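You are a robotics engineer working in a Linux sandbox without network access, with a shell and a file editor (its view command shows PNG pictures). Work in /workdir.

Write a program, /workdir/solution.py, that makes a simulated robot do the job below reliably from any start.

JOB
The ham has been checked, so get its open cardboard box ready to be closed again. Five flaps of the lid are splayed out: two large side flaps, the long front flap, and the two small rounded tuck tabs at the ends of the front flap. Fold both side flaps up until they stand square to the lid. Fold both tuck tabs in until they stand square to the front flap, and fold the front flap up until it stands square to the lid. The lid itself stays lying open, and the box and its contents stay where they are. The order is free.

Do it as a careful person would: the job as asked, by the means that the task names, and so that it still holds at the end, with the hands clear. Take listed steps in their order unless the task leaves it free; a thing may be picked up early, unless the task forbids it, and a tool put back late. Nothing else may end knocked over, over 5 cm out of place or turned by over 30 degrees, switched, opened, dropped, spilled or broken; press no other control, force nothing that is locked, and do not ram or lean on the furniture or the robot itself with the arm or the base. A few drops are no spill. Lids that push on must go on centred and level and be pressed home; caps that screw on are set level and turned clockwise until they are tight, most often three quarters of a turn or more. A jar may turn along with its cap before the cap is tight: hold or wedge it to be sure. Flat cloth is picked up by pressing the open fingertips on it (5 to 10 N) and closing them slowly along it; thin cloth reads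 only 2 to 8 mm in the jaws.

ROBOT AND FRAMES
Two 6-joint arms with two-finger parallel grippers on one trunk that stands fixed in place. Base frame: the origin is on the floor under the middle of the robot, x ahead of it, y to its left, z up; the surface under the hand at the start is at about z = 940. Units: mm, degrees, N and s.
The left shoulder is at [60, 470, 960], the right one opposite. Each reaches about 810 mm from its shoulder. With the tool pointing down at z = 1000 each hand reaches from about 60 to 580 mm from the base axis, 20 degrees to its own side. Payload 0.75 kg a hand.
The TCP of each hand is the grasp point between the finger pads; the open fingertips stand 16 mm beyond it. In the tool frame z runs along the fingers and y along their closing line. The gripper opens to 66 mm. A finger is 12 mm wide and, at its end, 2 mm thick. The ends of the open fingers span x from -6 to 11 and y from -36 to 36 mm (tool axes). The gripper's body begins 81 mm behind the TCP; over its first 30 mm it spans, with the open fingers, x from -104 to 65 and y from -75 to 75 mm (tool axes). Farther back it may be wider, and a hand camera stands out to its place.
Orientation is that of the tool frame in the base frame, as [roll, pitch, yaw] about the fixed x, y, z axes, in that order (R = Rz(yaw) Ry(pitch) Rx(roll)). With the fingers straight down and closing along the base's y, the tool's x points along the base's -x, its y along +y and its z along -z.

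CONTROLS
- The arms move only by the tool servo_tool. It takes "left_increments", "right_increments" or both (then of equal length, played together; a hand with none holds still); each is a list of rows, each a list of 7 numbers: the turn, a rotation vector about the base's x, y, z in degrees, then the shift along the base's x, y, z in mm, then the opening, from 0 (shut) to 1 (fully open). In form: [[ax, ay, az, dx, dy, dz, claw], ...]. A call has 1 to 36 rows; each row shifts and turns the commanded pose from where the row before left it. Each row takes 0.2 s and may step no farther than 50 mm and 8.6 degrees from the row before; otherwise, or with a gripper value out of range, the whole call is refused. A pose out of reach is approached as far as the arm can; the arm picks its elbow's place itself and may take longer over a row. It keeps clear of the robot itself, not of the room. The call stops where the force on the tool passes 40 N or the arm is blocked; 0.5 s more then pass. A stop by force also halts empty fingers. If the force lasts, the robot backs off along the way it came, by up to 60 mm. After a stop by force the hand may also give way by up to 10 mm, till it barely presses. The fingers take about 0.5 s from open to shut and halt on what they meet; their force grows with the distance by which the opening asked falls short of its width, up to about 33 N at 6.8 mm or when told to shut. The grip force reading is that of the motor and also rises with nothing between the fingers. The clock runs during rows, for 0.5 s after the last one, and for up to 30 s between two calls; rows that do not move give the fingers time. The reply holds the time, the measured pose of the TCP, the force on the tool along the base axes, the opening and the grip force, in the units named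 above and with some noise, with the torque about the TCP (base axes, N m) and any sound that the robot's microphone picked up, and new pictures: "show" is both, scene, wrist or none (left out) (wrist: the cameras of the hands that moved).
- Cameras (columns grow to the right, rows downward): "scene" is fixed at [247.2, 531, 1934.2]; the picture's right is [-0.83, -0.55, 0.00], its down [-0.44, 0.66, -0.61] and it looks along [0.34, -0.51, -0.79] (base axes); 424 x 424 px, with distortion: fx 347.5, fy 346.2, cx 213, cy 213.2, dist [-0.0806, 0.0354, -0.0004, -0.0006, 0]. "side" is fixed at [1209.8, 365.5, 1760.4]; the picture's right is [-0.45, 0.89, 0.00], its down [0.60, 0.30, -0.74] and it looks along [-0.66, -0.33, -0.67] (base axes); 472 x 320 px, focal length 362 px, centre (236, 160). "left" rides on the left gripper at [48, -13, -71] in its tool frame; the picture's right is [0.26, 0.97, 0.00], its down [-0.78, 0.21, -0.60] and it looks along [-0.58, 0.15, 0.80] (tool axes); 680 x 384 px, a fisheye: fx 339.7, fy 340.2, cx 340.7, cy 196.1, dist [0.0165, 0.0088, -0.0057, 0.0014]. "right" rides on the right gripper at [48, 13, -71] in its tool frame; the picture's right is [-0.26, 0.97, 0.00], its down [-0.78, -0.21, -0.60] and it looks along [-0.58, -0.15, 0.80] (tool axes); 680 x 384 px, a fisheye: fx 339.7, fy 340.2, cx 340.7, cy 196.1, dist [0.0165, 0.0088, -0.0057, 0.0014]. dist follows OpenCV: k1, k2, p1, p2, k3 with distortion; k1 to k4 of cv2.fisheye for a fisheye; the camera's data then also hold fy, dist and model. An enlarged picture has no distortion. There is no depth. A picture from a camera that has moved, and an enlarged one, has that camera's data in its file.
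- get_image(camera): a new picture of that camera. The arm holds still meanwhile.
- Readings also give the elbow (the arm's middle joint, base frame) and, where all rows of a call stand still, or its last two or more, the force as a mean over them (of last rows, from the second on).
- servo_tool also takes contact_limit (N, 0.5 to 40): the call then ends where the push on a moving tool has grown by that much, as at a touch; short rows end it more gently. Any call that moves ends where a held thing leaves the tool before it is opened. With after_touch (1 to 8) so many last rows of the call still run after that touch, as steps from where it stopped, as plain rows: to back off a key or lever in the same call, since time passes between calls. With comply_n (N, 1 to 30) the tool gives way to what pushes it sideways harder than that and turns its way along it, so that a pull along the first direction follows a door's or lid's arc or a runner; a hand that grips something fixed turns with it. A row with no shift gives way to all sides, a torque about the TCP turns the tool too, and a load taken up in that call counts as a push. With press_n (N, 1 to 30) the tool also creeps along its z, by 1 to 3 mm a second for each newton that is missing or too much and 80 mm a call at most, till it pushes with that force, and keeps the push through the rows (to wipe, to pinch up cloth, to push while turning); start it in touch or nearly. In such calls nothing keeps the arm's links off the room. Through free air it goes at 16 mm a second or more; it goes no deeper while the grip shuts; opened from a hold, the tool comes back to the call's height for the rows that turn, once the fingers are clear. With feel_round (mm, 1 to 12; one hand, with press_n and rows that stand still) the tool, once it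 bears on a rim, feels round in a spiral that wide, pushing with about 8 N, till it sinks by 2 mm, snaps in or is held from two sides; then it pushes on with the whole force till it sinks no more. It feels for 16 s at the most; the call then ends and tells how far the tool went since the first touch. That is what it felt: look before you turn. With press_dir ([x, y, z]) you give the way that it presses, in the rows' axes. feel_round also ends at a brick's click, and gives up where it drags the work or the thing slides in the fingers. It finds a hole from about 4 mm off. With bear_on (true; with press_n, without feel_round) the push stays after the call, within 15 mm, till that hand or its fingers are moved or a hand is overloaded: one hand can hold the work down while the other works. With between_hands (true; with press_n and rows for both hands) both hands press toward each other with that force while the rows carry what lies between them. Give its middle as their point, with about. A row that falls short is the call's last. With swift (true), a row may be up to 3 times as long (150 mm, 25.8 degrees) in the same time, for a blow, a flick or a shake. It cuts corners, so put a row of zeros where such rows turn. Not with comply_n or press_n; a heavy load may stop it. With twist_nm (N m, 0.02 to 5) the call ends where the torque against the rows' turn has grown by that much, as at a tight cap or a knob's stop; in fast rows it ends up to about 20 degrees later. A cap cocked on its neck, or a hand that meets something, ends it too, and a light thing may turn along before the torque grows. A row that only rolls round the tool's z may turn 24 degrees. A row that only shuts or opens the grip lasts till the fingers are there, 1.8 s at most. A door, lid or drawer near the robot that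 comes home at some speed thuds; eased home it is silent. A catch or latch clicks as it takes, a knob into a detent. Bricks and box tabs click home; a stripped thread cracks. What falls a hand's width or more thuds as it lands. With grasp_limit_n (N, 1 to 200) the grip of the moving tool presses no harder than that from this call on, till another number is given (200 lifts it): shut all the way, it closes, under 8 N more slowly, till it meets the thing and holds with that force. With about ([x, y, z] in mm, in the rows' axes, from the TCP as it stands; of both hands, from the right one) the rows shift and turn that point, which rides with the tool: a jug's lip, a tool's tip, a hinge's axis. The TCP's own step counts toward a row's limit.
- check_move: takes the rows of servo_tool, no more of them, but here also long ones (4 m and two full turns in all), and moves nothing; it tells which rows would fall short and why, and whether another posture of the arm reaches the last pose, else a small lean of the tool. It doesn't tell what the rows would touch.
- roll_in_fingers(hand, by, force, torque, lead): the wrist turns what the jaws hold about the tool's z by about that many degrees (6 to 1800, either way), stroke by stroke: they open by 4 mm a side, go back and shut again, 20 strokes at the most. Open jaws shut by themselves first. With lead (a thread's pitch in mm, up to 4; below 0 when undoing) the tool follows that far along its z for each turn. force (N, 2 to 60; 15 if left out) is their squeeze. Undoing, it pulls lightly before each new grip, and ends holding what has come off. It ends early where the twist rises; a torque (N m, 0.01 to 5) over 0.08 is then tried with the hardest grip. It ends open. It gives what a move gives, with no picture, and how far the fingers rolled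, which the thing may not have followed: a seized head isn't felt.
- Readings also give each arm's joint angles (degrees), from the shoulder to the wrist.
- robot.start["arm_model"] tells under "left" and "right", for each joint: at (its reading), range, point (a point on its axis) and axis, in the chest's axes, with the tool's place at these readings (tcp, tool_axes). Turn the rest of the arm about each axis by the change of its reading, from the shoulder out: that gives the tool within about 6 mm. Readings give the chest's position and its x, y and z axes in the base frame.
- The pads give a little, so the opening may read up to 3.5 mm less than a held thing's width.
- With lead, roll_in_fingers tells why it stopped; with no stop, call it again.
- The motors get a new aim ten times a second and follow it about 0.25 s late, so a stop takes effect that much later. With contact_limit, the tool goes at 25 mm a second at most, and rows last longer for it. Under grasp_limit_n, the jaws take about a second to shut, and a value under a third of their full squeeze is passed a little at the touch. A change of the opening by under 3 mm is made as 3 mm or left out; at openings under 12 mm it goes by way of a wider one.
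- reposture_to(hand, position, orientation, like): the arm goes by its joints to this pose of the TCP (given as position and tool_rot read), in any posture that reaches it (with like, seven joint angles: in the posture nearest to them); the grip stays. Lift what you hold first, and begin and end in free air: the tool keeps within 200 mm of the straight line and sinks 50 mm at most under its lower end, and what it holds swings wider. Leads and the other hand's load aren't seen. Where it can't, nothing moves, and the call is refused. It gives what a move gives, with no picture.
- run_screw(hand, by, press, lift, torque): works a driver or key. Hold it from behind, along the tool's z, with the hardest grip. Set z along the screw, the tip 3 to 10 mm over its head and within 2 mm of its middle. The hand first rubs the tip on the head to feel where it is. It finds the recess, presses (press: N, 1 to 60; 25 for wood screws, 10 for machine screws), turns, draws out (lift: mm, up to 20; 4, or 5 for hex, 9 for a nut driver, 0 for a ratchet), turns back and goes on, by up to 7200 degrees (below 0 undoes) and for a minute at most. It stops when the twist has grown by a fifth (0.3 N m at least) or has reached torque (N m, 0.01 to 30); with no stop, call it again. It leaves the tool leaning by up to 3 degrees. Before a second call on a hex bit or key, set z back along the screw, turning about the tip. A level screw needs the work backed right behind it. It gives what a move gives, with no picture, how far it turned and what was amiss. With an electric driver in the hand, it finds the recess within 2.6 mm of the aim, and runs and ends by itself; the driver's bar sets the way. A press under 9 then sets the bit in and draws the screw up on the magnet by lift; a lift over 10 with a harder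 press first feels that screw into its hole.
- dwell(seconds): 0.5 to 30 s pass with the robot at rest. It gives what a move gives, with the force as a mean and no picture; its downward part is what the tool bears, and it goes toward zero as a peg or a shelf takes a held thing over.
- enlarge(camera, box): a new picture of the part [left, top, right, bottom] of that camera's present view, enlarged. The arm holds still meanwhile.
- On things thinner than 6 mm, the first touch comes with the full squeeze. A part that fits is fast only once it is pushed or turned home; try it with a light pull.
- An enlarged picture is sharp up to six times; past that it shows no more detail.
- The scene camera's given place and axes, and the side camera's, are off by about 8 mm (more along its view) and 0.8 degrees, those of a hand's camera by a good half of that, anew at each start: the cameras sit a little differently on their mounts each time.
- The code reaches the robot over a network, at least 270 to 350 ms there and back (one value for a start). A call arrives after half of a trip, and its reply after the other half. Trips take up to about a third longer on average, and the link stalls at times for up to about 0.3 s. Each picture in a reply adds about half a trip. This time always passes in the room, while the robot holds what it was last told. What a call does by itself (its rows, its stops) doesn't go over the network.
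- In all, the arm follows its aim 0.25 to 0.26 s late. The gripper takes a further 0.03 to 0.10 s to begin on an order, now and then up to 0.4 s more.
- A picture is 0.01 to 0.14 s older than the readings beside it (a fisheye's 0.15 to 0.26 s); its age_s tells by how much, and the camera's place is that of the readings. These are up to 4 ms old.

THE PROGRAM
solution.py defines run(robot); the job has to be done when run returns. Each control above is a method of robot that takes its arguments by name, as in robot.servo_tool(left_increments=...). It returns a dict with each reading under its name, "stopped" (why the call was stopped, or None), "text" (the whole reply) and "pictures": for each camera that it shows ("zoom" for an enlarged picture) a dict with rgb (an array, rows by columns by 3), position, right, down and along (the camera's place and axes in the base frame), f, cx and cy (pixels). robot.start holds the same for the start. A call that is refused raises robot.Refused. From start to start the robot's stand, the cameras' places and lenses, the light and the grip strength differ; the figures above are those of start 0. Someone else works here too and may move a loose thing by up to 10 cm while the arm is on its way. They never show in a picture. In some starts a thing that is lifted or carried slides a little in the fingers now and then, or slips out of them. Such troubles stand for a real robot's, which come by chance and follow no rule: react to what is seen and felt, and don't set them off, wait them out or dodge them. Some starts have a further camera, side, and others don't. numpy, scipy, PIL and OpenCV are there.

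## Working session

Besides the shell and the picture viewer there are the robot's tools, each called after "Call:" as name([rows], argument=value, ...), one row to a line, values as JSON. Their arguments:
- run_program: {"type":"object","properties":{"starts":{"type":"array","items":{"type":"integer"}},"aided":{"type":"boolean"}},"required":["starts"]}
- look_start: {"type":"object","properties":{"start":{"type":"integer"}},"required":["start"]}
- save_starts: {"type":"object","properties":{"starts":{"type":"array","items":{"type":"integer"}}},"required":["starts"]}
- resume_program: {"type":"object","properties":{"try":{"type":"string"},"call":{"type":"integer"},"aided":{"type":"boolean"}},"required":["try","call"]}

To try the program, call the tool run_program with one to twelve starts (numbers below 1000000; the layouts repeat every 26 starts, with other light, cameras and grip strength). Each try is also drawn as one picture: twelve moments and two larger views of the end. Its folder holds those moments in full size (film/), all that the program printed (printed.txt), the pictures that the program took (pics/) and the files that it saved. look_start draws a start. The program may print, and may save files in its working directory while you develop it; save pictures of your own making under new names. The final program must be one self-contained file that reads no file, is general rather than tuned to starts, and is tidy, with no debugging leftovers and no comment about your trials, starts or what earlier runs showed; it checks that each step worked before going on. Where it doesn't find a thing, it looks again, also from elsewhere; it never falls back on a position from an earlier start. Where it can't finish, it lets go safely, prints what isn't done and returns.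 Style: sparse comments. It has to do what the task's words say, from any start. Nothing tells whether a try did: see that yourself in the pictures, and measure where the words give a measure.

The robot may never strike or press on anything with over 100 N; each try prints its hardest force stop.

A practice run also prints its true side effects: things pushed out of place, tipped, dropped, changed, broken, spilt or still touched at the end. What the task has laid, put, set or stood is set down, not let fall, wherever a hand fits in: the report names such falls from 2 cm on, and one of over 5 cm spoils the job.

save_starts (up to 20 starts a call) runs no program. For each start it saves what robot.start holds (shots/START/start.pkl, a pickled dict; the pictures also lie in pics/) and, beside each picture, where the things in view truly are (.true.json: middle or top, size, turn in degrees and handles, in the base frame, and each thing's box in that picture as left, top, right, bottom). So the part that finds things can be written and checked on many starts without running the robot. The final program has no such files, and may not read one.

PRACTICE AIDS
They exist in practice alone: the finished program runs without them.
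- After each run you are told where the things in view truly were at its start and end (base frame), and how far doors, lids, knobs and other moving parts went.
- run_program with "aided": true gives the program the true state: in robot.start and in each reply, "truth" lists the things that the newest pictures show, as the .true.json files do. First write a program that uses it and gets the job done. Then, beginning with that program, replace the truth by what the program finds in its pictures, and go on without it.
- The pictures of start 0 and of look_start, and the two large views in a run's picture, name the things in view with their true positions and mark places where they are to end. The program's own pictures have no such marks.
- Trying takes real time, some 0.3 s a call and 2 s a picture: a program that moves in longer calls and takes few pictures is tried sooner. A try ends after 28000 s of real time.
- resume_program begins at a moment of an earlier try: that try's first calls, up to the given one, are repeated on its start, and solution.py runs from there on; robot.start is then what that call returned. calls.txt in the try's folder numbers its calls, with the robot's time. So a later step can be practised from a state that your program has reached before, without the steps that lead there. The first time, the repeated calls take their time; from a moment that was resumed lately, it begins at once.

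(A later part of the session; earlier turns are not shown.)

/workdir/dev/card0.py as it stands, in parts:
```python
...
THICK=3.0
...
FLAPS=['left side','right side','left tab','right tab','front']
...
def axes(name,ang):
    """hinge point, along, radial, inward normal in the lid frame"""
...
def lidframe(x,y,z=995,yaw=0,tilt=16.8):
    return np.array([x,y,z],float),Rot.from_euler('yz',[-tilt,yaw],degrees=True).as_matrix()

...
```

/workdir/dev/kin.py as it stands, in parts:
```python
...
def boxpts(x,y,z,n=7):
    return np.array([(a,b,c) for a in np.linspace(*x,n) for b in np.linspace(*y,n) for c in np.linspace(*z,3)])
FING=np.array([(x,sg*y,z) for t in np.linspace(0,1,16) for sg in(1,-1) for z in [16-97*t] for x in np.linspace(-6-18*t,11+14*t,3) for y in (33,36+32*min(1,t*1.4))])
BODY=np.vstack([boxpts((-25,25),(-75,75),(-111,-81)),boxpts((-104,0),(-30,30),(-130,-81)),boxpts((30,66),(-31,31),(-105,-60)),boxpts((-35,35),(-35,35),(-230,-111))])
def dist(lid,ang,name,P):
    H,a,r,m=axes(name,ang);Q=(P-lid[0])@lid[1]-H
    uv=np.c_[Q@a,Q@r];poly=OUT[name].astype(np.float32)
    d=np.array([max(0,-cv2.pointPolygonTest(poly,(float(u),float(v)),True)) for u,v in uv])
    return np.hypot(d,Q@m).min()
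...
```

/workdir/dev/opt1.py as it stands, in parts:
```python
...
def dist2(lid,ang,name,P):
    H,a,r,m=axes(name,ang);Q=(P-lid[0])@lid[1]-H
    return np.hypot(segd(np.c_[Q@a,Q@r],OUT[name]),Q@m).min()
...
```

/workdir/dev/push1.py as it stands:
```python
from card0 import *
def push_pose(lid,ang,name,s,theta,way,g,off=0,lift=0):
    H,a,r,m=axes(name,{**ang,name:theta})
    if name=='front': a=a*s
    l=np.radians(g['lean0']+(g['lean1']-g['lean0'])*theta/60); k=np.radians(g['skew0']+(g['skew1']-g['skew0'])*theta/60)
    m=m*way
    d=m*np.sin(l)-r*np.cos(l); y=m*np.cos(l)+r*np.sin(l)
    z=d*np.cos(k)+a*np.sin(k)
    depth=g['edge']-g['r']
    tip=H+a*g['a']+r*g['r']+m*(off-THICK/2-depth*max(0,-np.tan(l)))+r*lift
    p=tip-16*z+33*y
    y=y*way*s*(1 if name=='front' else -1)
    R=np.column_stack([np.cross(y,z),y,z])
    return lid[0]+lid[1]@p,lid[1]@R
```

Call:
run_program(starts=[21], aided=true)

```text
start 21: the program ran to its end; ended at 24 s after 10 calls; force stops 0; side effects: none; picture: runs/010_start21/film.png
truly, at the start (base frame, mm): near side flap middle [712.0, 353.0, 1071.0], turned to 60.1 degrees (shut 0.0, open 80.0); far side flap middle [712.0, -353.0, 1071.0], turned to 60.1 degrees (shut 0.0, open 80.0); near tuck tab middle [511.0, 353.0, 1023.0], turned to 60.0 degrees (shut 0.0, open 80.0); far tuck tab middle [511.0, -353.0, 1023.0], turned to 60.0 degrees (shut 0.0, open 80.0); front flap middle [502.0, 0.0, 999.0], turned to 20.8 degrees (shut 90.0, open 21.0)
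truly, at the end (base frame, mm): near side flap middle [712.0, 353.0, 1071.0], turned to 60.1 degrees (shut 0.0, open 80.0); far side flap middle [712.0, -353.0, 1071.0], turned to 60.1 degrees (shut 0.0, open 80.0); near tuck tab middle [511.0, 353.0, 1023.0], turned to 60.0 degrees (shut 0.0, open 80.0); far tuck tab middle [511.0, -353.0, 1023.0], turned to 60.0 degrees (shut 0.0, open 80.0); front flap middle [502.0, 0.0, 999.0], turned to 20.8 degrees (shut 90.0, open 21.0); box lid middle [716.0, 0.0, 1040.0], turned to 196.8 degrees (shut 0.0, open 197.0)
truly, parts that move: near side flap turns from 0 (shut) to 80 (open) degrees: 60.1 at the start, 60.1 to 60.1 on the way, 60.1 at the end; far side flap turns from 0 (shut) to 80 (open) degrees: 60.1 at the start, 60.1 to 60.1 on the way, 60.1 at the end; near tuck tab turns from 0 (shut) to 80 (open) degrees: 60 at the start, 60 to 60 on the way, 60 at the end; far tuck tab turns from 0 (shut) to 80 (open) degrees: 60 at the start, 60 to 60 on the way, 60 at the end; front flap turns from 90 (shut) to 21 (open) degrees: 20.8 at the start, 20.8 to 20.8 on the way, 20.8 at the end; box lid turns from 0 (shut) to 197 (open) degrees: 196.8 at the start, 196.8 to 196.8 on the way, 196.8 at the end
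 left t 2.5 cmd [ 430.  300. 1200.] err [-1.6  1.3 -3.9] [0.2 0.5 0. ] F [-11.1, 8.3, -12.4] gap 65.9 None 
 left t 6.4 cmd [ 430.  300. 1200.] err [-1.5 -0.1 -3.2] [-0.3  0.8 -0.5] F [-11.5, 6.7, -14.3] gap 65.9 None 
 left t 9.9 cmd [ 430.  300. 1200.] err [-0.1  0.3 -1.4] [ 0.3  0.  -0.1] F [-4.1, 5.1, -4.7] gap 65.9 None 
 left t 14.3 cmd [ 430.  300. 1200.] err [-1.2  0.7 -2.9] [1.  0.7 0.3] F [-10.3, 6.6, -11.7] gap 65.9 None 
 left t 18.9 cmd [ 430.  300. 1200.] err [ 0.7 -1.  -1.6] [ 0.  -0.2  0.3] F [3.2, -0.9, 7.0] gap 65.9 None 
 left t 23.1 cmd [ 430.  300. 1200.] err [-0.2 -0.6  2.5] [-0.1 -0.6  0. ] F [0.1, -1.7, 7.8] gap 65.9 None
```

```bash
cd /workdir; cat > dev/gv.py <<'EOF'
import pickle,cv2,numpy as np,sys
sys.path.insert(0,'dev')
out=pickle.load(open('runs/010_start21/g.pkl','rb'));ims=[]
def proj(c,P):
    q=(P-c['position'])@np.column_stack([c['right'],c['down'],c['along']])
    return np.c_[c['f']*q[:,0]/q[:,2]+c['cx'],c['f']*q[:,1]/q[:,2]+c['cy']]
for c,(p,R) in out:
    im=cv2.resize((255*(c['rgb'][:,:,::-1]/255.)**0.55).astype(np.uint8),None,fx=1.7,fy=1.7,interpolation=cv2.INTER_CUBIC)
    for k,col in enumerate([(0,0,255),(0,255,0),(255,0,0)]):
        for t in range(-100,101,25):
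            e=np.array([0,0,-81.]);e[k]+=t
            u=proj(c,(p+R@e)[None])[0]*1.7;cv2.circle(im,tuple(np.int32(u)),3 if t!=100 else 6,col,-1)
    ims.append(im)
cv2.imwrite('tmp/a.png',np.vstack([np.hstack(ims[:2]),np.hstack(ims[2:])]))
EOF
python3 dev/gv.py
```

```text
(no output)
```

View /workdir/tmp/a.png

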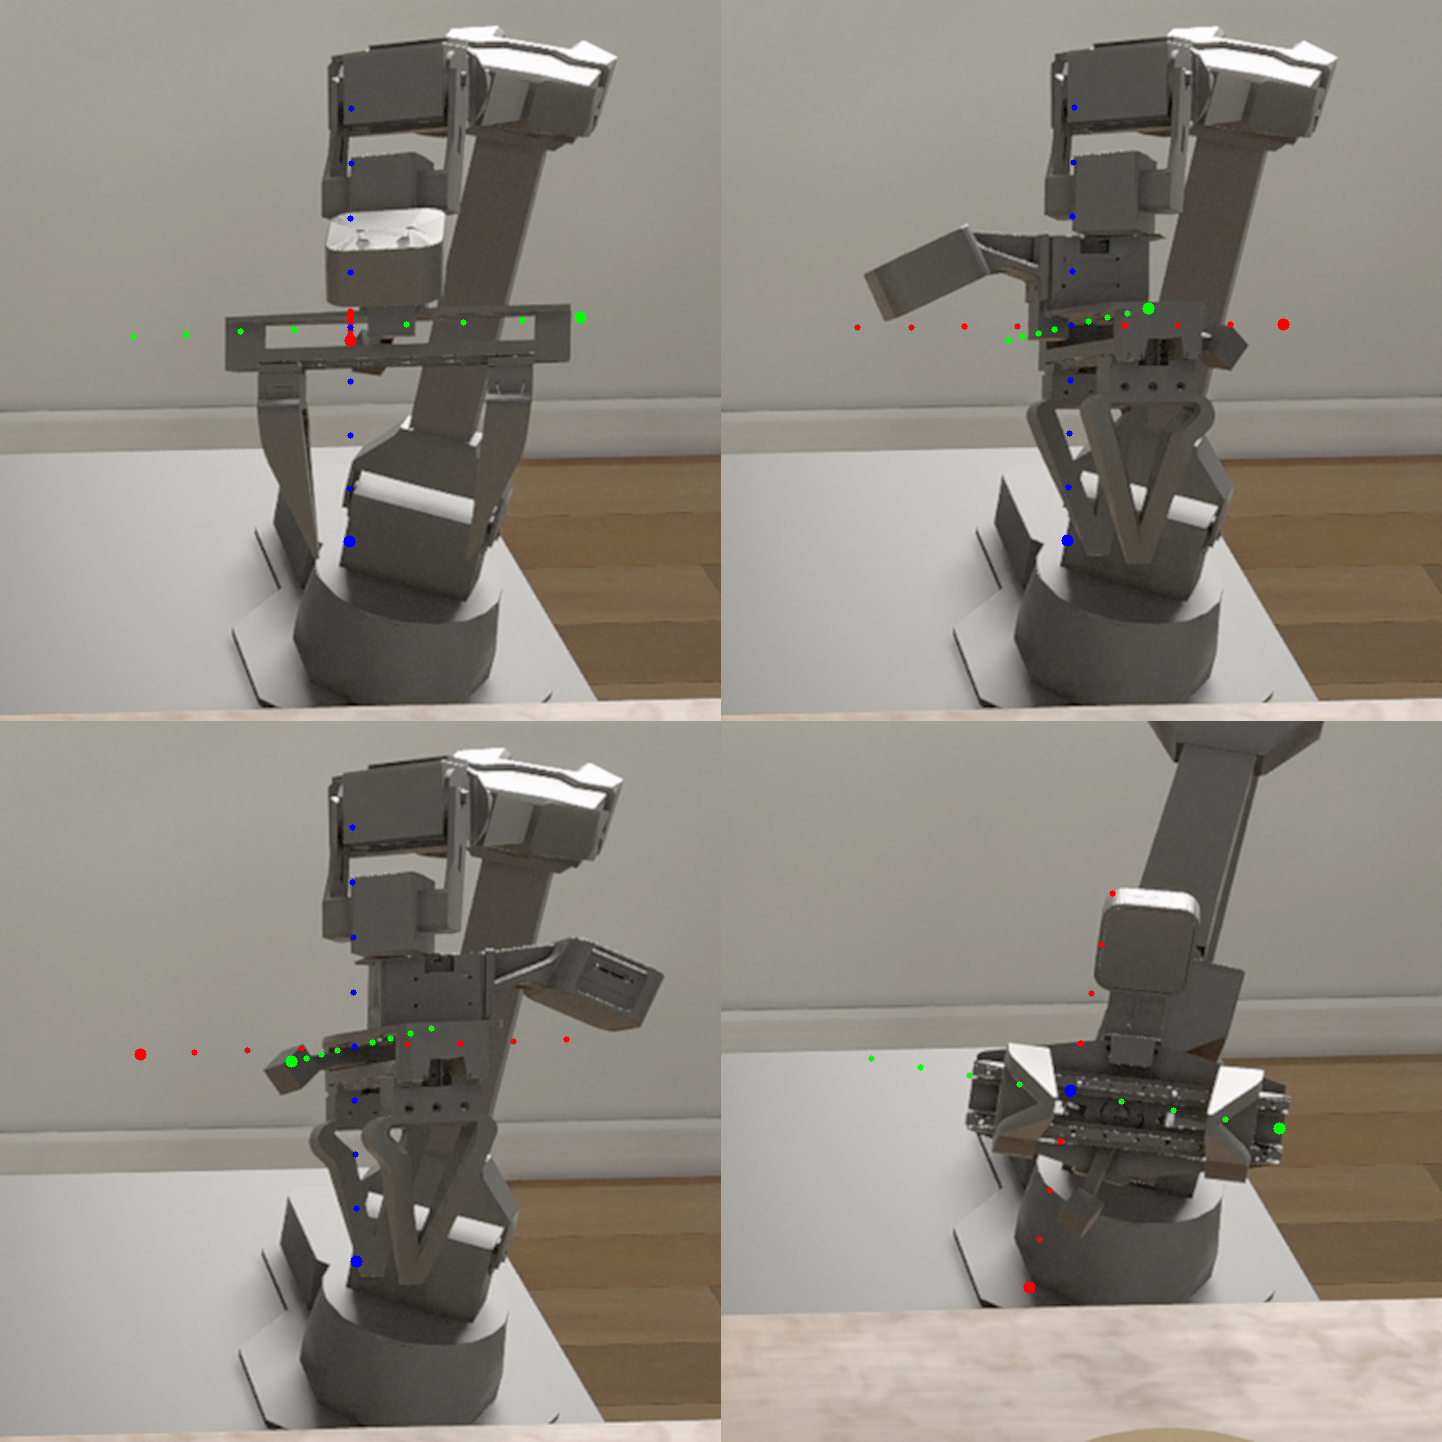

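```bash
cd /workdir/dev; python3 - <<'EOF'
s=open('kin.py').read()
i=s.index('FING=');j=s.index('def dist(')
s=s[:i]+'''FING=np.array([(x,sg*y,z) for z in np.linspace(16,-72,15) for sg in(1,-1) for w in [np.interp(-z,[-16,52,60,72],[6,31,22,22])] for x in np.linspace(-w,w,4) for y in (33,33+np.interp(-z,[-16,40],[3,22]))])
BODY=np.vstack([boxpts((-23,23),(-75,75),(-99,-72),8),boxpts((-104,-30),(-25,25),(-135,-88),5),boxpts((25,65),(-24,-2),(-92,-66),4),boxpts((-30,30),(-32,32),(-140,-99),4),boxpts((-30,30),(-32,32),(-230,-160),4)])
'''+s[j:]
open('kin.py','w').write(s)
EOF
cat > opt2.py <<'EOF'
from kin import *
from push1 import push_pose
from opt1 import dist2
from scipy.optimize import differential_evolution as de
import sys
def ev(name,g,ang0,way=1,ths=(60,45,30,15,0),det=False):
    worst=1e9;reach=0
    for t,off,lift in [(ths[0],-20,45),(ths[0],-20,0)]+[(t,0,0) for t in ths]+[(ths[-1],-20,0),(ths[-1],-20,50)]:
        lid=lidframe(617,0)
        ang={**ang0,name:t};p,R=push_pose(lid,ang,name,1,t,way,g,off,lift)
        F=p+FING@R.T;B=p+BODY@R.T;A=np.vstack([F,B])
        c=[A[:,2].min()-940-5,dist2(lid,ang,name,B)]+[dist2(lid,ang,n,A) for n in ('left side','left tab','front','lid') if n!=name]
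        rr=max(np.linalg.norm(p-200*R[:,2]-[60,470+d,960]) for d in(-50,50))
        if det: print(t,off,lift,np.round(c),round(rr))
        worst=min(worst,min(c));reach=max(reach,rr)
    return worst,reach
if __name__=='__main__':
  for tab in (60,0):
    ang={'left side':60,'right side':60,'left tab':tab,'right tab':60,'front':69}
    K=['a','r','lean0','lean1','skew0','skew1']
    def f(x):
        w,r=ev('left side',dict(zip(K,x),edge=128),ang);return -w+max(0,r-572)*2
    s=de(f,[(75,150),(92,102),(15,60),(-15,25),(10,60),(10,60)],maxiter=14,popsize=8,seed=1,polish=False)
    g=dict(zip(K,np.round(s.x)),edge=128);print(g);ev('left side',g,ang,det=True)
EOF
time python3 opt2.py
```

```text
{'a': np.float64(78.0), 'r': np.float64(102.0), 'lean0': np.float64(27.0), 'lean1': np.float64(-2.0), 'skew0': np.float64(38.0), 'skew1': np.float64(21.0), 'edge': 128}
60 -20 45 [112.  91.  64. 154. 145.] 573
60 -20 0 [ 91.  51.  29. 117. 100.] 561
60 0 0 [107.  55.  32. 116.  98.] 560
45 0 0 [135.  54.  31. 117.  98.] 544
30 0 0 [151.  54.  48. 118.  97.] 533
15 0 0 [161.  54.  64. 118.  97.] 533
0 0 0 [164.  54.  82. 117.  97.] 537
0 -20 0 [164.  55.  74. 120.  99.] 530
0 -20 50 [212.  94. 120. 165. 149.] 546
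{'a': np.float64(108.0), 'r': np.float64(101.0), 'lean0': np.float64(59.0), 'lean1': np.float64(17.0), 'skew0': np.float64(28.0), 'skew1': np.float64(31.0), 'edge': 128}
60 -20 45 [ 89.  77. 130. 169. 142.] 572
60 -20 0 [ 67.  38.  97. 134.  98.] 561
60 0 0 [ 84.  40.  91. 131.  95.] 558
45 0 0 [110.  40.  81. 129.  96.] 556
30 0 0 [132.  41.  65. 128.  96.] 556
15 0 0 [148.  43.  46. 125.  96.] 557
0 0 0 [159.  46.  35. 122.  97.] 564
0 -20 0 [159.  59.  44. 128.  99.] 561
0 -20 50 [206.  94.  70. 171. 148.] 572
real	0m20.498s
user	0m20.081s
sys	0m0.094s
```

```bash
cd /workdir; cat > dev/lib1.py <<'EOF'
import numpy as np, pickle, time
from scipy.spatial.transform import Rotation as Rot
def unit(v):
    v=np.asarray(v,float); return v/np.linalg.norm(v)
def frame(z, xhint):
    z=unit(z); x=np.asarray(xhint,float); x=unit(x-z*(x@z)); return np.column_stack([x,np.cross(z,x),z])
def pose(r,h):
    return np.array(r[h+'_position'],float), Rot.from_euler('xyz',r[h+'_tool_rot'],degrees=True).as_matrix()
def truth(r):
    return {x['name']:x for x in r.get('truth') or []}
class Bot:
    def __init__(s,robot):
        s.r=robot; s.last=robot.start
    def rows(s,h,goals,step,turn):
        p,R=pose(s.last,h); out=[]
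        for q,Q in goals:
            rv=Rot.from_matrix(Q@R.T).as_rotvec(degrees=True)
            n=int(max(1,np.ceil(np.linalg.norm(q-p)/step),np.ceil(np.linalg.norm(rv)/turn)))
            out+=[[*(rv/n),*((q-p)/n),1]]*n
            p,R=q,Q
        return out
    def go(s,goals,step=35,turn=7,hold=0,tag='',**kw):
        rows={h:s.rows(h,g,step,turn) for h,g in goals.items()}
        n=max(map(len,rows.values()))+hold
        for h in rows: rows[h]=rows[h]+[[0]*6+[1]]*(n-len(rows[h]))
        for i in range(0,n,36):
            a={h+'_increments':[list(map(float,x)) for x in rows[h][i:i+36]] for h in rows}
            s.last=s.r.servo_tool(**a,**kw)
            extra=[l for l in s.last['text'].split('\n') if not l.startswith(('time','left_','right_','chest','left joints','right joints'))]
            if extra: print('EXTRA',extra)
            if s.last['stopped']: break
        for h,g in goals.items():
            p,R=pose(s.last,h)
            e=Rot.from_matrix(R@g[-1][1].T).as_rotvec(degrees=True)
            print('  ',tag,h,'t',s.last['time'],np.round(g[-1][0]),'err',np.round(p-g[-1][0],1),np.round(e,1),'F',s.last[h+'_contact_force'],s.last['stopped'] or '')
        return s.last
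EOF
cat > dev/e6.py <<'EOF'
IN={'side':dict(a=76,r=100,edge=128,lean0=32,lean1=2,skew0=38,skew1=25),
   'tab':dict(a=50,r=80,edge=108,lean0=35,lean1=8,skew0=-25,skew1=-25),
   'front':dict(a=200,r=102,edge=132,lean0=35,lean1=-12,skew0=-5,skew1=-5)}
SG={'left':1,'right':-1}
KEY={'near side flap':'left side','far side flap':'right side','near tuck tab':'left tab','far tuck tab':'right tab','front flap':'front'}
DATA=False
def true_ang(r,ang):
    T=truth(r)
    for k,n in KEY.items():
        if k in T: ang[n]=T[k]['now'] if n!='front' else 90-T[k]['now']
    if 'box lid' in T: ang['lid']=T['box lid']['now']
    return ang
def proj(c,P):
    q=(P-c['position'])@np.column_stack([c['right'],c['down'],c['along']])
    return np.c_[c['f']*q[:,0]/q[:,2]+c['cx'],c['f']*q[:,1]/q[:,2]+c['cy']]
def run(robot):
    b=Bot(robot); T=truth(robot.start)
    O=np.array([T['near tuck tab']['pivot'][0],(T['near tuck tab']['pivot'][1]+T['far tuck tab']['pivot'][1])/2,T['near tuck tab']['pivot'][2]])
    lid=list(lidframe(*O)); ang=true_ang(robot.start,{'lid':196.8}); looks=[]
    hinge=lid[0]+lid[1][:,0]*312.3
    def setlid():
        R=lidframe(*O,tilt=ang['lid']-180)[1];lid[:]=hinge-R[:,0]*312.3,R
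    def view(h,k):
        s=SG[h]
        if k==0: return O+[-170,390*s,225],frame([.25,-.25*s,-.93],[-1,.35*s,0])
        return O+[-180,200*s,215],frame([.2,-.42*s,-.88],[-1,-.5*s,0])
    def peek(tag):
        true_ang(robot.get_image(camera='scene'),ang);print(tag,{k:round(v,1) for k,v in ang.items()})
    def look():
        L={'pics':[]}
        for k in ((1,0) if DATA else (0,)):
            r=b.go({h:[view(h,k)] for h in SG},hold=1,tag='view')
            for h in (SG if DATA else ()):
                x=robot.get_image(camera=h); L['pics'].append((h+str(k),x['pictures'][h],{a:v for a,v in r.items() if a not in('pictures','text')}));true_ang(x,ang)
        rd={a:v for a,v in r.items() if a not in('pictures','text')}
        for cam in (('scene','side') if DATA else ()):
            c=robot.start['pictures'][cam];Hh,W=c['rgb'].shape[:2]
            for h,s in SG.items():
                P=np.array([(u,s*v,n) for u in(-130,310) for v in(230,400) for n in(0,130)])@lid[1].T+lid[0]
                uv=proj(c,P);box=[max(0,uv[:,0].min()),max(0,uv[:,1].min()),min(W,uv[:,0].max()),min(Hh,uv[:,1].max())]
                x=robot.enlarge(camera=cam,box=[int(v) for v in box]);L['pics'].append((cam+'_'+h,x['pictures']['zoom'],rd));true_ang(x,ang)
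        if not DATA: peek('')
        setlid();L['ang']=dict(ang);L['lid']=tuple(lid);looks.append(L);print('LOOK',{k:round(v,1) for k,v in ang.items()})
    def reach(rd,h,name,theta):
        p,R=pose(rd,h);H,a,r,m=axes(name,{**ang,name:theta})
        tips=np.array([(x,y,16) for x in(-6,6) for y in(-33,33)])@R.T+p
        d=((tips-lid[0])@lid[1]-H);k=np.argsort(d@m)[1]
        return d[k]@m+THICK/2,d[k]@r
    off={n:0. for n in FLAPS}
    def push(h,n,t1):
        def P(t,o=0,l=0): return push_pose(lid,ang,n,SG[h],t,1,IN[n.split()[-1]],off[n]+o,l)
        t0=ang[n]
        b.go({h:[P(t0,-20,50)]},tag='pre')
        b.go({h:[P(t0,-20,45)]},tag='pre')
        b.go({h:[P(t0,-20,0)]},step=20,tag='in')
        ts=t0+10
        for fr in (0.5,1):
            te=t0+10+(t1+4-t0-10)*fr
            b.go({h:[P(t) for t in np.linspace(ts,te,5)[1:]]},step=15,tag='arc');ts=te
            if t0>40 and not DATA: peek('mid')
        m=lid[1]@axes(n,{**ang,n:t1})[3]
        for i in range(6):
            gap=off[n]-reach(b.last,h,n,t1)[0]
            if gap<.6:break
            p,R=pose(b.last,h);b.go({h:[(p+m*gap*.9,R)]},step=3,hold=1,tag='creep %.1f'%gap)
        end=b.last;p,R=pose(b.last,h)
        b.go({h:[(p-m*22,R),P(t1,-22,70),view(h,0)]},step=25,tag='out')
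        return end
    def rnd(jobs):
        ends={n:push(h,n,t) for h,n,t in jobs}
        look()
        for h,n,t in jobs:
            o,r=reach(ends[n],h,n,ang[n]);print('RESULT',n,'goal',t,'got',round(ang[n],1),'off',round(off[n],1),'->',round(o,1),'r',round(r),'lid',ang['lid']);off[n]=o
    look()
    for kind in ('side','tab'):
        for t in (15,0): rnd([(h,h+' '+kind,t) for h in SG])
    h='left' if O[1]>-10 else 'right'
    for t in (15,0): rnd([(h,'front',t)])
    robot.dwell(seconds=10);peek('end')
    pickle.dump({'start':robot.start,'looks':looks},open('data.pkl','wb'))
EOF
cat > dev/mk.sh <<'EOF'
cd /workdir; cat dev/lib1.py dev/card0.py > solution.py; sed 1d dev/push1.py >> solution.py; cat dev/$1 >> solution.py
EOF
sh dev/mk.sh e6.py
```

```text
(no output)
```

Call:
run_program(starts=[1,2], aided=true)

```text
start 1: the program ran to its end; ended at 175 s after 101 calls; force stops 0; side effects: none; picture: runs/011_start1/film.png
truly, at the start (base frame, mm): near side flap middle [762.0, 303.0, 1071.0], turned to 60.1 degrees (shut 0.0, open 80.0); far side flap middle [762.0, -403.0, 1071.0], turned to 60.1 degrees (shut 0.0, open 80.0); near tuck tab middle [561.0, 303.0, 1023.0], turned to 60.0 degrees (shut 0.0, open 80.0); far tuck tab middle [561.0, -403.0, 1023.0], turned to 60.0 degrees (shut 0.0, open 80.0); front flap middle [552.0, -50.0, 999.0], turned to 20.8 degrees (shut 90.0, open 21.0)
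truly, at the end (base frame, mm): near side flap middle [759.0, 248.0, 1130.0], turned to -0.5 degrees (shut 0.0, open 80.0); far side flap middle [759.0, -348.0, 1130.0], turned to -1.0 degrees (shut 0.0, open 80.0); near tuck tab middle [646.0, 260.0, 1117.0], turned to -0.4 degrees (shut 0.0, open 80.0); far tuck tab middle [646.0, -360.0, 1117.0], turned to -0.8 degrees (shut 0.0, open 80.0); front flap middle [597.0, -50.0, 1117.0], turned to 88.1 degrees (shut 90.0, open 21.0)
truly, parts that move: near side flap turns from 0 (shut) to 80 (open) degrees: 60.1 at the start, -0.5 to 60.1 on the way, -0.5 at the end; far side flap turns from 0 (shut) to 80 (open) degrees: 60.1 at the start, -1 to 60.3 on the way, -1 at the end; near tuck tab turns from 0 (shut) to 80 (open) degrees: 60 at the start, -0.4 to 60.2 on the way, -0.4 at the end; far tuck tab turns from 0 (shut) to 80 (open) degrees: 60 at the start, -0.8 to 60.3 on the way, -0.8 at the end; front flap turns from 90 (shut) to 21 (open) degrees: 20.8 at the start, 20.7 to 88.1 on the way, 88.1 at the end; packing top drawer slides from 0 (shut) to 410 (open) mm: 0 at the start, 0 to 0 on the way, 0 at the end; box lid turns from 0 (shut) to 197 (open) degrees: 196.8 at the start, 186.1 to 196.8 on the way, 186.2 at the end; cutlery top drawer slides from 0 (shut) to 410 (open) mm: 0 at the start, 0 to 0 on the way, 0 at the end
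 [ 3.4  2.2 -6.9] [-0.2  0.5  0.3] F [-8.9, -5.4, -7.0] 
mid {'lid': 189.7, 'left side': -0.5, 'right side': -1.0, 'left tab': -0.4, 'right tab': -0.8, 'front': 59.2}
   arc right t 137.8 [ 564. -251. 1140.] err [-2.1  0.5  4.6] [ 0.2 -0.5  0.1] F [-16.1, -7.7, -9.5] 
mid {'lid': 186.7, 'left side': -0.5, 'right side': -1.0, 'left tab': -0.4, 'right tab': -0.8, 'front': 31.1}
   creep 6.4 right t 139.8 [ 568. -250. 1147.] err [0.8 0.1 0.2] [0. 0. 0.] F [-17.1, -8.4, -9.5] 
   out right t 144.1 [ 447. -440. 1220.] err [ 2.4 -2.2  5. ] [-1.   0.5 -0.4] F [-16.1, 1.1, -17.1] 
   view left t 145.3 [ 447.  340. 1220.] err [ 0.9  0.1 -2.2] [ 0.3  0.4 -0.1] F [18.7, -4.6, 16.5] 
   view right t 145.3 [ 447. -440. 1220.] err [ 6.3  0.2 -8.3] [ 0.2  1.5 -0.5] F [19.2, -0.2, 16.5] 
 {'lid': 186.7, 'left side': -0.5, 'right side': -1.0, 'left tab': -0.4, 'right tab': -0.8, 'front': 26.7}
LOOK {'lid': 186.7, 'left side': -0.5, 'right side': -1.0, 'left tab': -0.4, 'right tab': -0.8, 'front': 26.7}
RESULT front goal 15 got 26.7 off 0.0 -> -1.7 r 77 lid 186.7
   pre right t 149.6 [ 513. -251. 1198.] err [-8.3 -1.   9. ] [1.  0.3 1.4] F [1.4, -0.2, 6.6] 
   pre right t 150.9 [ 516. -251. 1194.] err [-0.1  2.2 -1.6] [-0.2 -0.   0.6] F [-6.5, -4.5, -2.4] 
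   in right t 152.4 [ 541. -251. 1156.] err [0.4 2.6 2.7] [-0.2 -0.2  0.2] F [1.4, 2.5, 7.6] 
   arc right t 154.1 [ 568. -251. 1173.] err [-1.5 -1.5 -6.2] [-0.3  0.5 -0.2] F [-18.3, -7.7, -12.4] 
   arc right t 155.8 [ 597. -251. 1183.] err [ 1.8  0.1 -1.2] [-0.3  0.1 -0.2] F [-21.0, -9.3, -14.7] 
   creep 5.2 right t 157.3 [ 604. -251. 1182.] err [0.  0.2 0.4] [ 0.2 -0.1  0.1] F [-24.7, -11.4, -16.9] 
EXTRA ['right hand out of reach, approached as far as the arm can: row 4 (row 4: the arm is stretched; short by 20.0 mm and 0.0 degrees)']
   out right t 159.0 [ 447. -440. 1220.] err [130.8 186.5  16.3] [-42.9 -36.   60.9] F [-12.6, -6.3, -9.1] 
   view left t 162.5 [ 447.  340. 1220.] err [-0.9  0.1  2.4] [ 0.2 -0.3 -0.2] F [-3.2, 1.3, -8.8] 
   view right t 162.5 [ 447. -440. 1220.] err [ 7.9  1.6 -9.1] [-0.3  1.3 -0. ] F [18.6, -0.1, 14.3] 
 {'lid': 186.7, 'left side': -0.5, 'right side': -1.0, 'left tab': -0.4, 'right tab': -0.8, 'front': 1.9}
LOOK {'lid': 186.7, 'left side': -0.5, 'right side': -1.0, 'left tab': -0.4, 'right tab': -0.8, 'front': 1.9}
RESULT front goal 0 got 1.9 off -1.7 -> 1.2 r 100 lid 186.7
end {'lid': 186.7, 'left side': -0.5, 'right side': -1.0, 'left tab': -0.4, 'right tab': -0.8, 'front': 1.9}

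start 2: the program ran to its end; ended at 179 s after 103 calls; force stops 0; side effects: none; picture: runs/011_start2/film.png
truly, at the start (base frame, mm): near side flap middle [712.0, 353.0, 1071.0], turned to 60.1 degrees (shut 0.0, open 80.0); far side flap middle [712.0, -353.0, 1071.0], turned to 60.1 degrees (shut 0.0, open 80.0); near tuck tab middle [511.0, 353.0, 1023.0], turned to 60.0 degrees (shut 0.0, open 80.0); far tuck tab middle [511.0, -353.0, 1023.0], turned to 60.0 degrees (shut 0.0, open 80.0); front flap middle [502.0, 0.0, 999.0], turned to 20.8 degrees (shut 90.0, open 21.0)
truly, at the end (base frame, mm): near side flap middle [709.0, 299.0, 1131.0], turned to 0.2 degrees (shut 0.0, open 80.0); far side flap middle [709.0, -299.0, 1131.0], turned to -0.3 degrees (shut 0.0, open 80.0); near tuck tab middle [598.0, 311.0, 1116.0], turned to 1.0 degrees (shut 0.0, open 80.0); far tuck tab middle [598.0, -310.0, 1116.0], turned to 0.0 degrees (shut 0.0, open 80.0); front flap middle [549.0, 0.0, 1118.0], turned to 89.8 degrees (shut 90.0, open 21.0)
truly, parts that move: near side flap turns from 0 (shut) to 80 (open) degrees: 60.1 at the start, 0.2 to 60.1 on the way, 0.2 at the end; far side flap turns from 0 (shut) to 80 (open) degrees: 60.1 at the start, -0.3 to 60.2 on the way, -0.3 at the end; near tuck tab turns from 0 (shut) to 80 (open) degrees: 60 at the start, 1 to 60.2 on the way, 1 at the end; far tuck tab turns from 0 (shut) to 80 (open) degrees: 60 at the start, 0 to 60.3 on the way, 0 at the end; front flap turns from 90 (shut) to 21 (open) degrees: 20.8 at the start, 20.7 to 89.8 on the way, 89.8 at the end; box lid turns from 0 (shut) to 197 (open) degrees: 196.8 at the start, 185.9 to 196.8 on the way, 185.9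 at the end
 'left side': 0.2, 'right side': -0.3, 'left tab': 1.0, 'right tab': 0.0, 'front': 61.0}
   arc left t 140.7 [ 514.  202. 1137.] err [-1.1  2.1 12.3] [-1.2 -1.2  0.2] F [-13.4, 9.3, -8.6] 
mid {'lid': 186.5, 'left side': 0.2, 'right side': -0.3, 'left tab': 1.0, 'right tab': 0.0, 'front': 30.6}
   creep 1.6 left t 142.5 [ 514.  204. 1150.] err [0.4 0.2 0.4] [ 0.   0.2 -0.3] F [-12.7, 9.6, -8.6] 
   out left t 146.8 [ 397.  390. 1220.] err [10.3  0.7 -9.4] [1.4 2.2 0.5] F [0.9, -0.8, -8.2] 
   view left t 148.1 [ 397.  390. 1220.] err [-0.1  0.9  4.1] [-0.3 -0.1  0.5] F [15.0, -2.9, 14.8] 
   view right t 148.1 [ 397. -390. 1220.] err [-2.8 -1.   0.8] [-0.3  0.   0.2] F [-4.7, -1.0, -8.2] 
 {'lid': 186.5, 'left side': 0.2, 'right side': -0.3, 'left tab': 1.0, 'right tab': 0.0, 'front': 29.4}
LOOK {'lid': 186.5, 'left side': 0.2, 'right side': -0.3, 'left tab': 1.0, 'right tab': 0.0, 'front': 29.4}
RESULT front goal 15 got 29.4 off 0.0 -> 0.6 r 80 lid 186.5
   pre left t 152.1 [ 460.  202. 1196.] err [-8.5  0.7  8.2] [-1.1  0.4 -1.3] F [0.9, -0.4, 7.6] 
   pre left t 153.2 [ 463.  202. 1192.] err [-1.2 -1.4  0.5] [ 0.6  0.  -0.7] F [-0.5, -0.8, 6.2] 
   in left t 154.7 [ 489.  202. 1155.] err [-0.1  0.3 -0. ] [0.3 0.1 0. ] F [1.4, -0.8, 6.6] 
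   arc left t 156.4 [ 518.  202. 1174.] err [-0.7 -1.6 -4.6] [-0.   0.2 -0.2] F [-14.1, 9.9, -11.0] 
   arc left t 158.3 [ 550.  202. 1184.] err [-0.1 -1.  -0.2] [-0.  -0.1  0.3] F [-18.5, 11.5, -14.0] 
   creep 6.8 left t 160.0 [ 556.  201. 1185.] err [-0.1  0.1  0. ] [ 0.   0.3 -0.1] F [-20.5, 12.2, -15.4] 
   creep 0.9 left t 161.3 [ 557.  201. 1185.] err [0.6 0.  0.4] [-0.  -0.1  0. ] F [-20.5, 12.2, -15.2] 
EXTRA ['left hand out of reach, approached as far as the arm can: row 4 (row 4: the arm is stretched; short by 5.0 mm and 0.0 degrees)']
   out left t 163.2 [ 397.  390. 1220.] err [ 132.3 -185.7   31.6] [ 42.7 -36.  -60.8] F [-8.9, 7.4, -7.9] 
   view left t 166.7 [ 397.  390. 1220.] err [ 8.6 -3.1 -8.8] [ 0.5  1.  -0.3] F [15.9, -3.4, 11.2] 
   view right t 166.7 [ 397. -390. 1220.] err [-1.7 -0.2  3.1] [ 0.  -0.7  0.1] F [-7.0, -0.9, -7.5] 
 {'lid': 186.5, 'left side': 0.2, 'right side': -0.3, 'left tab': 1.0, 'right tab': 0.0, 'front': 0.2}
LOOK {'lid': 186.5, 'left side': 0.2, 'right side': -0.3, 'left tab': 1.0, 'right tab': 0.0, 'front': 0.2}
RESULT front goal 0 got 0.2 off 0.6 -> 1.5 r 101 lid 186.5
end {'lid': 186.5, 'left side': 0.2, 'right side': -0.3, 'left tab': 1.0, 'right tab': 0.0, 'front': 0.2}
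```

```bash
cd /workdir; grep -v -e '^ {' -e 'view' runs/011_start1/printed.txt | cut -c1-150 | head -90; grep -e RESULT -e EXTRA -e mid runs/011_start2/printed.txt | cut -c1-150
```

```text
LOOK {'lid': 196.8, 'left side': 60.1, 'right side': 60.1, 'left tab': 60.0, 'right tab': 60.0, 'front': 69.2}
   pre left t 5.6 [ 657.  388. 1103.] err [-5.7 -5.  -2. ] [-0.1  0.3  0.5] F [-18.3, -3.1, -2.4] 
   pre left t 6.8 [ 657.  383. 1101.] err [2.4 1.  0.7] [-0.1 -0.1  0. ] F [-19.7, -5.4, -4.3] 
   in left t 8.3 [ 664.  344. 1079.] err [2.9 3.8 2.6] [ 0.2 -0.6  0. ] F [1.7, 1.0, 5.7] 
   arc left t 9.9 [ 652.  313. 1116.] err [  4.4   1.2 -24.1] [-0.2  2.1 -0.1] F [22.9, 1.3, 1.0] 
mid {'lid': 196.8, 'left side': 57.2, 'right side': 60.1, 'left tab': 60.0, 'right tab': 60.0, 'front': 69.2}
   arc left t 12.5 [ 645.  268. 1135.] err [ 3.  -2.  -6.4] [ 0.7  1.1 -0.6] F [4.7, 0.2, -5.5] 
mid {'lid': 196.2, 'left side': 19.7, 'right side': 60.2, 'left tab': 60.1, 'right tab': 60.1, 'front': 69.2}
   creep 5.6 left t 14.5 [ 647.  261. 1130.] err [-0.9 -0.1  0.8] [ 0.4 -0.5  0. ] F [8.4, 0.0, -3.6] 
   out left t 18.0 [ 447.  340. 1220.] err [ 4.4 -0.5 17.5] [-1.8 -0.1 -0.7] F [2.5, -0.1, -7.6] 
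   pre right t 20.6 [ 657. -487. 1103.] err [ 1.8 -1.3 -9.7] [-0.4  1.2 -0.2] F [-22.0, 8.6, -4.3] 
   pre right t 21.8 [ 657. -482. 1101.] err [ 3.9 -2.1 -3.2] [ 0.4  0.1 -0.3] F [3.5, -2.4, 1.8] 
   in right t 23.3 [ 664. -443. 1079.] err [  3.8  -0.1 -10.3] [0.5 1.3 0.1] F [25.9, -7.5, 0.5] 
   arc right t 25.1 [ 652. -412. 1115.] err [2.3 1.6 1.8] [-0.3 -0.5  0.4] F [22.8, -5.4, 2.2] 
mid {'lid': 196.2, 'left side': 16.4, 'right side': 43.8, 'left tab': 60.1, 'right tab': 60.1, 'front': 69.2}
   arc right t 27.5 [ 645. -367. 1135.] err [-0.4  1.4  1.9] [-0.8 -0.   0.4] F [21.8, -2.0, 4.5] 
mid {'lid': 196.0, 'left side': 16.4, 'right side': 14.0, 'left tab': 60.1, 'right tab': 60.1, 'front': 69.2}
   creep 4.0 right t 29.4 [ 644. -362. 1138.] err [-0.4 -1.5 -0.8] [-0.3  0.1 -0.1] F [19.0, -2.8, 4.0] 
   creep 2.2 right t 30.7 [ 644. -361. 1137.] err [-0.1  0.  -0.7] [-0.  -0.1  0. ] F [19.2, -2.2, 3.6] 
   out right t 34.0 [ 447. -440. 1220.] err [-0.1 -0.1  8.9] [1.9 0.6 0.7] F [-0.4, -0.6, -8.5] 
LOOK {'lid': 196.0, 'left side': 16.4, 'right side': 11.9, 'left tab': 60.1, 'right tab': 60.1, 'front': 69.2}
RESULT left side goal 15 got 16.4 off 0.0 -> 0.9 r 88 lid 196.0
RESULT right side goal 15 got 11.9 off 0.0 -> -6.4 r 94 lid 196.0
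   pre left t 38.3 [ 633.  295. 1181.] err [-6.2 -1.  11.7] [ 0.6 -1.1  1.1] F [1.9, 0.8, 6.2] 
   pre left t 39.4 [ 635.  294. 1176.] err [-0.2 -3.   0.7] [-0.3 -0.2  0.1] F [-5.8, -0.9, 0.1] 
   in left t 41.0 [ 647.  281. 1134.] err [ 1.6  5.8 -1.6] [-0.3 -0.   0. ] F [2.0, 0.6, 6.1] 
   arc left t 42.6 [ 645.  259. 1140.] err [ -1.6  -0.5 -13. ] [ 0.3  1.6 -0.2] F [-12.3, 4.8, -4.1] 
   arc left t 44.3 [ 644.  237. 1141.] err [0.3 0.9 5.2] [ 0.3 -0.6 -0.2] F [-16.5, 6.2, -6.6] 
   creep 6.0 left t 45.8 [ 644.  232. 1146.] err [-0.1  0.5  1.4] [ 0.1 -0.2  0.1] F [-17.5, 6.7, -6.1] 
   creep 1.2 left t 47.1 [ 644.  232. 1148.] err [ 0.4 -0.3  0.6] [-0.  -0.1  0. ] F [-17.2, 6.7, -7.2] 
   out left t 50.4 [ 447.  340. 1220.] err [  8.4  -7.5 -10.1] [-0.6  1.4  0. ] F [2.5, -1.6, -6.4] 
   pre right t 52.8 [ 633. -389. 1183.] err [-7.8 -1.3  9.7] [-0.9 -0.9 -1.3] F [3.3, -1.0, 7.6] 
   pre right t 54.1 [ 634. -388. 1178.] err [ 0.5  2.9 -5.4] [0.  0.1 0. ] F [-17.1, 1.4, -8.1] 
   in right t 55.4 [ 646. -378. 1135.] err [ 2.1 -3.1  6.3] [-0.1 -0.2 -0.1] F [4.0, -1.1, 6.8] 
   arc right t 57.0 [ 645. -361. 1139.] err [  5.3   0.8 -11.9] [0.3 0.7 0. ] F [12.0, -1.1, 5.5] 
   arc right t 58.7 [ 644. -343. 1141.] err [  3.7  -0.4 -10.3] [-0.2  1.1  0.1] F [21.2, 0.8, 4.8] 
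EXTRA ['heard: thud']
   creep 5.4 right t 60.2 [ 648. -339. 1130.] err [-0.5 -0.2  0.2] [-0.2 -0.1 -0. ] F [16.3, -0.9, 2.3] 
   creep 0.8 right t 61.5 [ 647. -338. 1131.] err [-0.5  0.5 -0.3] [0. 0. 0.] F [14.5, -1.1, 2.3] 
   out right t 64.9 [ 447. -440. 1220.] err [3.6 3.7 7.2] [1.9 0.6 0.5] F [-0.4, 0.6, -9.4] 
LOOK {'lid': 196.0, 'left side': -0.5, 'right side': -1.0, 'left tab': 60.2, 'right tab': 60.2, 'front': 69.2}
RESULT left side goal 0 got -0.5 off 0.9 -> 0.1 r 104 lid 196.0
RESULT right side goal 0 got -1.0 off -6.4 -> -7.5 r 85 lid 196.0
   pre left t 69.7 [ 566.  386. 1086.] err [-12.8   2.4  11.4] [ 1.1 -0.6  1. ] F [0.9, -0.4, 5.7] 
   pre left t 70.7 [ 566.  381. 1083.] err [-0.2  1.9 -3.3] [-0.3  0.5  0.5] F [-15.2, -1.0, -1.2] 
   in left t 72.2 [ 564.  342. 1061.] err [2.3 1.9 3.4] [-0.  -0.7 -0.1] F [1.1, 1.9, 6.1] 
   arc left t 73.9 [ 567.  314. 1095.] err [  3.   -1.  -24.9] [-0.6  2.8 -0. ] F [3.6, 1.3, -7.2] 
mid {'lid': 195.5, 'left side': -0.5, 'right side': -1.0, 'left tab': 60.2, 'right tab': 60.2, 'front': 69.2}
   arc left t 76.6 [ 568.  276. 1112.] err [ 1.1  0.8 16.1] [ 0.6 -2.  -0.6] F [-15.4, 2.7, -8.3] 
mid {'lid': 192.7, 'left side': -0.5, 'right side': -1.0, 'left tab': 19.8, 'right tab': 60.2, 'front': 69.2}
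   creep 1.1 left t 78.5 [ 569.  275. 1129.] err [-0.3  1.   1. ] [ 0.1 -0.1  0. ] F [-13.0, 3.1, -7.5] 
   creep 0.9 left t 79.8 [ 569.  276. 1130.] err [-0.2 -0.1 -0.2] [ 0.   0.  -0.1] F [-9.3, 2.9, -4.5] 
   out left t 82.6 [ 447.  340. 1220.] err [ 7.5 -3.5 -4.7] [-0.7  1.9 -0. ] F [10.0, -1.3, 3.6] 
   pre right t 85.5 [ 566. -485. 1086.] err [-7.6  1.1  7.7] [-1.6 -0.3 -0.9] F [2.6, -2.1, 5.4] 
   pre right t 86.6 [ 566. -480. 1083.] err [-0.6 -2.5 -4.2] [ 0.4  0.4 -0.6] F [-12.7, 4.0, -1.6] 
   in right t 88.1 [ 564. -441. 1061.] err [ 4.6 -2.8 -8.3] [0.6 1.2 0.1] F [15.3, -5.9, 1.1] 
   arc right t 89.9 [ 567. -413. 1095.] err [-1.2  0.7 -8.5] [0.6 1.  0.3] F [-1.3, -0.6, -6.9] 
mid {'lid': 192.7, 'left side': -0.5, 'right side': -1.0, 'left tab': 18.9, 'right tab': 60.3, 'front': 69.3}
   arc right t 92.5 [ 568. -375. 1112.] err [0.9 1.4 0.1] [-0.8  0.   0.8] F [-2.5, -1.2, -8.2] 
mid {'lid': 192.5, 'left side': -0.5, 'right side': -1.0, 'left tab': 18.9, 'right tab': 23.7, 'front': 69.3}
   creep 3.3 right t 94.3 [ 569. -370. 1113.] err [ 0.1 -1.   1. ] [ 0.1 -0.1  0. ] F [-4.6, -1.0, -7.6] 
   creep 1.0 right t 95.6 [ 569. -370. 1114.] err [0.4 0.6 0.5] [ 0.  -0.2  0. ] F [-0.1, -1.4, -5.3] 
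   out right t 98.5 [ 447. -440. 1220.] err [6.4 1.1 9.8] [ 1.2 -0.4  0.9] F [18.2, -1.9, 15.2] 
LOOK {'lid': 192.5, 'left side': -0.5, 'right side': -1.0, 'left tab': 18.9, 'right tab': 18.6, 'front': 69.3}
RESULT left tab goal 15 got 18.9 off 0.0 -> -0.4 r 75 lid 192.5
RESULT right tab goal 15 got 18.6 off 0.0 -> -1.1 r 59 lid 192.5
   pre left t 102.5 [ 576.  311. 1174.] err [-8.8  0.3  7.6] [ 1.2 -1.4  0.6] F [-1.8, -0.5, 2.7] 
   pre left t 103.8 [ 576.  309. 1169.] err [ 1.2 -1.3 -2.2] [-0.3  0.3  0.4] F [-12.0, 0.1, -4.1] 
   in left t 105.3 [ 569.  295. 1127.] err [  7.8   3.6 -17.2] [0.3 2.  0.3] F [23.9, -1.5, 7.9] 
   arc left t 107.2 [ 571.  272. 1134.] err [-5.7  0.6 11.8] [-0.4 -1.6  0.1] F [-13.0, 2.0, -9.5] 
   arc left t 108.9 [ 571.  251. 1136.] err [-0.8  1.2  6.3] [-0.2 -0.5 -0.2] F [-21.2, 5.2, -13.0] 
EXTRA ['heard: thud']
   creep 5.1 left t 110.4 [ 570.  248. 1142.] err [-2.2 -0.6 -0.5] [ 0.4  0.2 -0.3] F [-14.6, 5.0, -5.7] 
EXTRA ['left hand out of reach, approached as far as the arm can: row 4 (row 4: the arm is stretched; short by 17.0 mm and 1.0 degrees)']
   out left t 112.0 [ 447.  340. 1220.] err [132.9 -74.7 -35.2] [-25.4   6.9  23.1] F [-10.0, 2.4, -4.7] 
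   pre right t 114.3 [ 576. -410. 1174.] err [-7.4  3.4  4. ] [-1.2 -0.3 -0.8] F [-20.5, 3.4, -12.4] 
   pre right t 115.4 [ 576. -408. 1169.] err [ 2.6 -0.1  0.4] [ 0.2  0.1 -0.6] F [-23.6, 3.5, -14.3] 
   in right t 117.0 [ 569. -394. 1127.] err [  3.8  -6.  -11.4] [ 0.4  1.4 -0.1] F [21.8, -3.7, 6.8] 
   arc right t 118.8 [ 570. -371. 1134.] err [ 0.2  2.4 -1.1] [ 0.1 -0.   0.2] F [-6.5, 0.2, -9.7] 
   arc right t 120.5 [ 571. -351. 1136.] err [-3.7 -0.2 13.2] [-0.4 -1.5  0.4] F [-18.2, -1.0, -12.2] 
EXTRA ['heard: thud']
   creep 4.4 right t 122.0 [ 567. -347. 1149.] err [-0.4 -0.  -0.2] [-0.2 -0.   0.2] F [-8.1, -2.3, -3.4] 
EXTRA ['right hand out of reach, approached as far as the arm can: row 4 (row 4: the arm is stretched; short by 7.0 mm and 0.0 degrees)']
   out right t 123.7 [ 447. -440. 1220.] err [134.8  73.  -21.8] [ 25.7   6.2 -23.3] F [-14.0, 0.0, -7.5] 
LOOK {'lid': 192.5, 'left side': -0.5, 'right side': -1.0, 'left tab': -0.4, 'right tab': -0.8, 'front': 69.3}
RESULT left tab goal 0 got -0.4 off -0.4 -> -1.1 r 83 lid 192.5
RESULT right tab goal 0 got -0.8 off -1.1 -> -2.9 r 90 lid 192.5
   pre right t 130.2 [ 457. -251. 1044.] err [-5.5 -1.8 13.3] [ 0.7 -0.4  0.6] F [0.9, 2.1, 5.7] 
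   pre right t 131.2 [ 462. -251. 1044.] err [-3.4  2.3 -6.9] [-0.9  0.7  1. ] F [-9.6, -8.0, -2.5] 
   in right t 132.8 [ 507. -251. 1037.] err [-1.  -0.1 -0.9] [ 0.  -0.2 -0.3] F [-11.6, -6.6, -1.3] 
mid {'lid': 196.8, 'left side': 55.4, 'right side': 60.1, 'left tab': 60.0, 'right tab': 60.0, 'front': 69.2}
mid {'lid': 196.2, 'left side': 19.9, 'right side': 60.2, 'left tab': 60.1, 'right tab': 60.1, 'front': 69.2}
mid {'lid': 196.2, 'left side': 17.3, 'right side': 54.8, 'left tab': 60.1, 'right tab': 60.1, 'front': 69.2}
mid {'lid': 195.3, 'left side': 17.3, 'right side': 16.5, 'left tab': 60.1, 'right tab': 60.1, 'front': 69.2}
RESULT left side goal 15 got 17.4 off 0.0 -> 2.1 r 90 lid 195.3
RESULT right side goal 15 got 13.9 off 0.0 -> -3.9 r 89 lid 195.3
RESULT left side goal 0 got 0.2 off 2.1 -> 2.1 r 82 lid 195.3
RESULT right side goal 0 got -0.3 off -3.9 -> -4.2 r 88 lid 195.3
mid {'lid': 195.2, 'left side': 0.2, 'right side': -0.3, 'left tab': 53.5, 'right tab': 60.2, 'front': 69.2}
mid {'lid': 193.8, 'left side': 0.2, 'right side': -0.3, 'left tab': 21.2, 'right tab': 60.3, 'front': 69.3}
mid {'lid': 193.8, 'left side': 0.2, 'right side': -0.3, 'left tab': 17.2, 'right tab': 58.3, 'front': 69.3}
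mid {'lid': 192.9, 'left side': 0.2, 'right side': -0.3, 'left tab': 17.2, 'right tab': 19.1, 'front': 69.3}
RESULT left tab goal 15 got 17.2 off 0.0 -> -0.9 r 67 lid 192.9
RESULT right tab goal 15 got 16.6 off 0.0 -> -1.8 r 70 lid 192.9
RESULT left tab goal 0 got 1.0 off -0.9 -> 0.4 r 90 lid 192.9
RESULT right tab goal 0 got 0.0 off -1.8 -> -2.2 r 84 lid 192.9
mid {'lid': 190.8, 'left side': 0.2, 'right side': -0.3, 'left tab': 1.0, 'right tab': 0.0, 'front': 61.0}
mid {'lid': 186.5, 'left side': 0.2, 'right side': -0.3, 'left tab': 1.0, 'right tab': 0.0, 'front': 30.6}
RESULT front goal 15 got 29.4 off 0.0 -> 0.6 r 80 lid 186.5
EXTRA ['left hand out of reach, approached as far as the arm can: row 4 (row 4: the arm is stretched; short by 5.0 mm and 0.0 degrees)']
RESULT front goal 0 got 0.2 off 0.6 -> 1.5 r 101 lid 186.5
```

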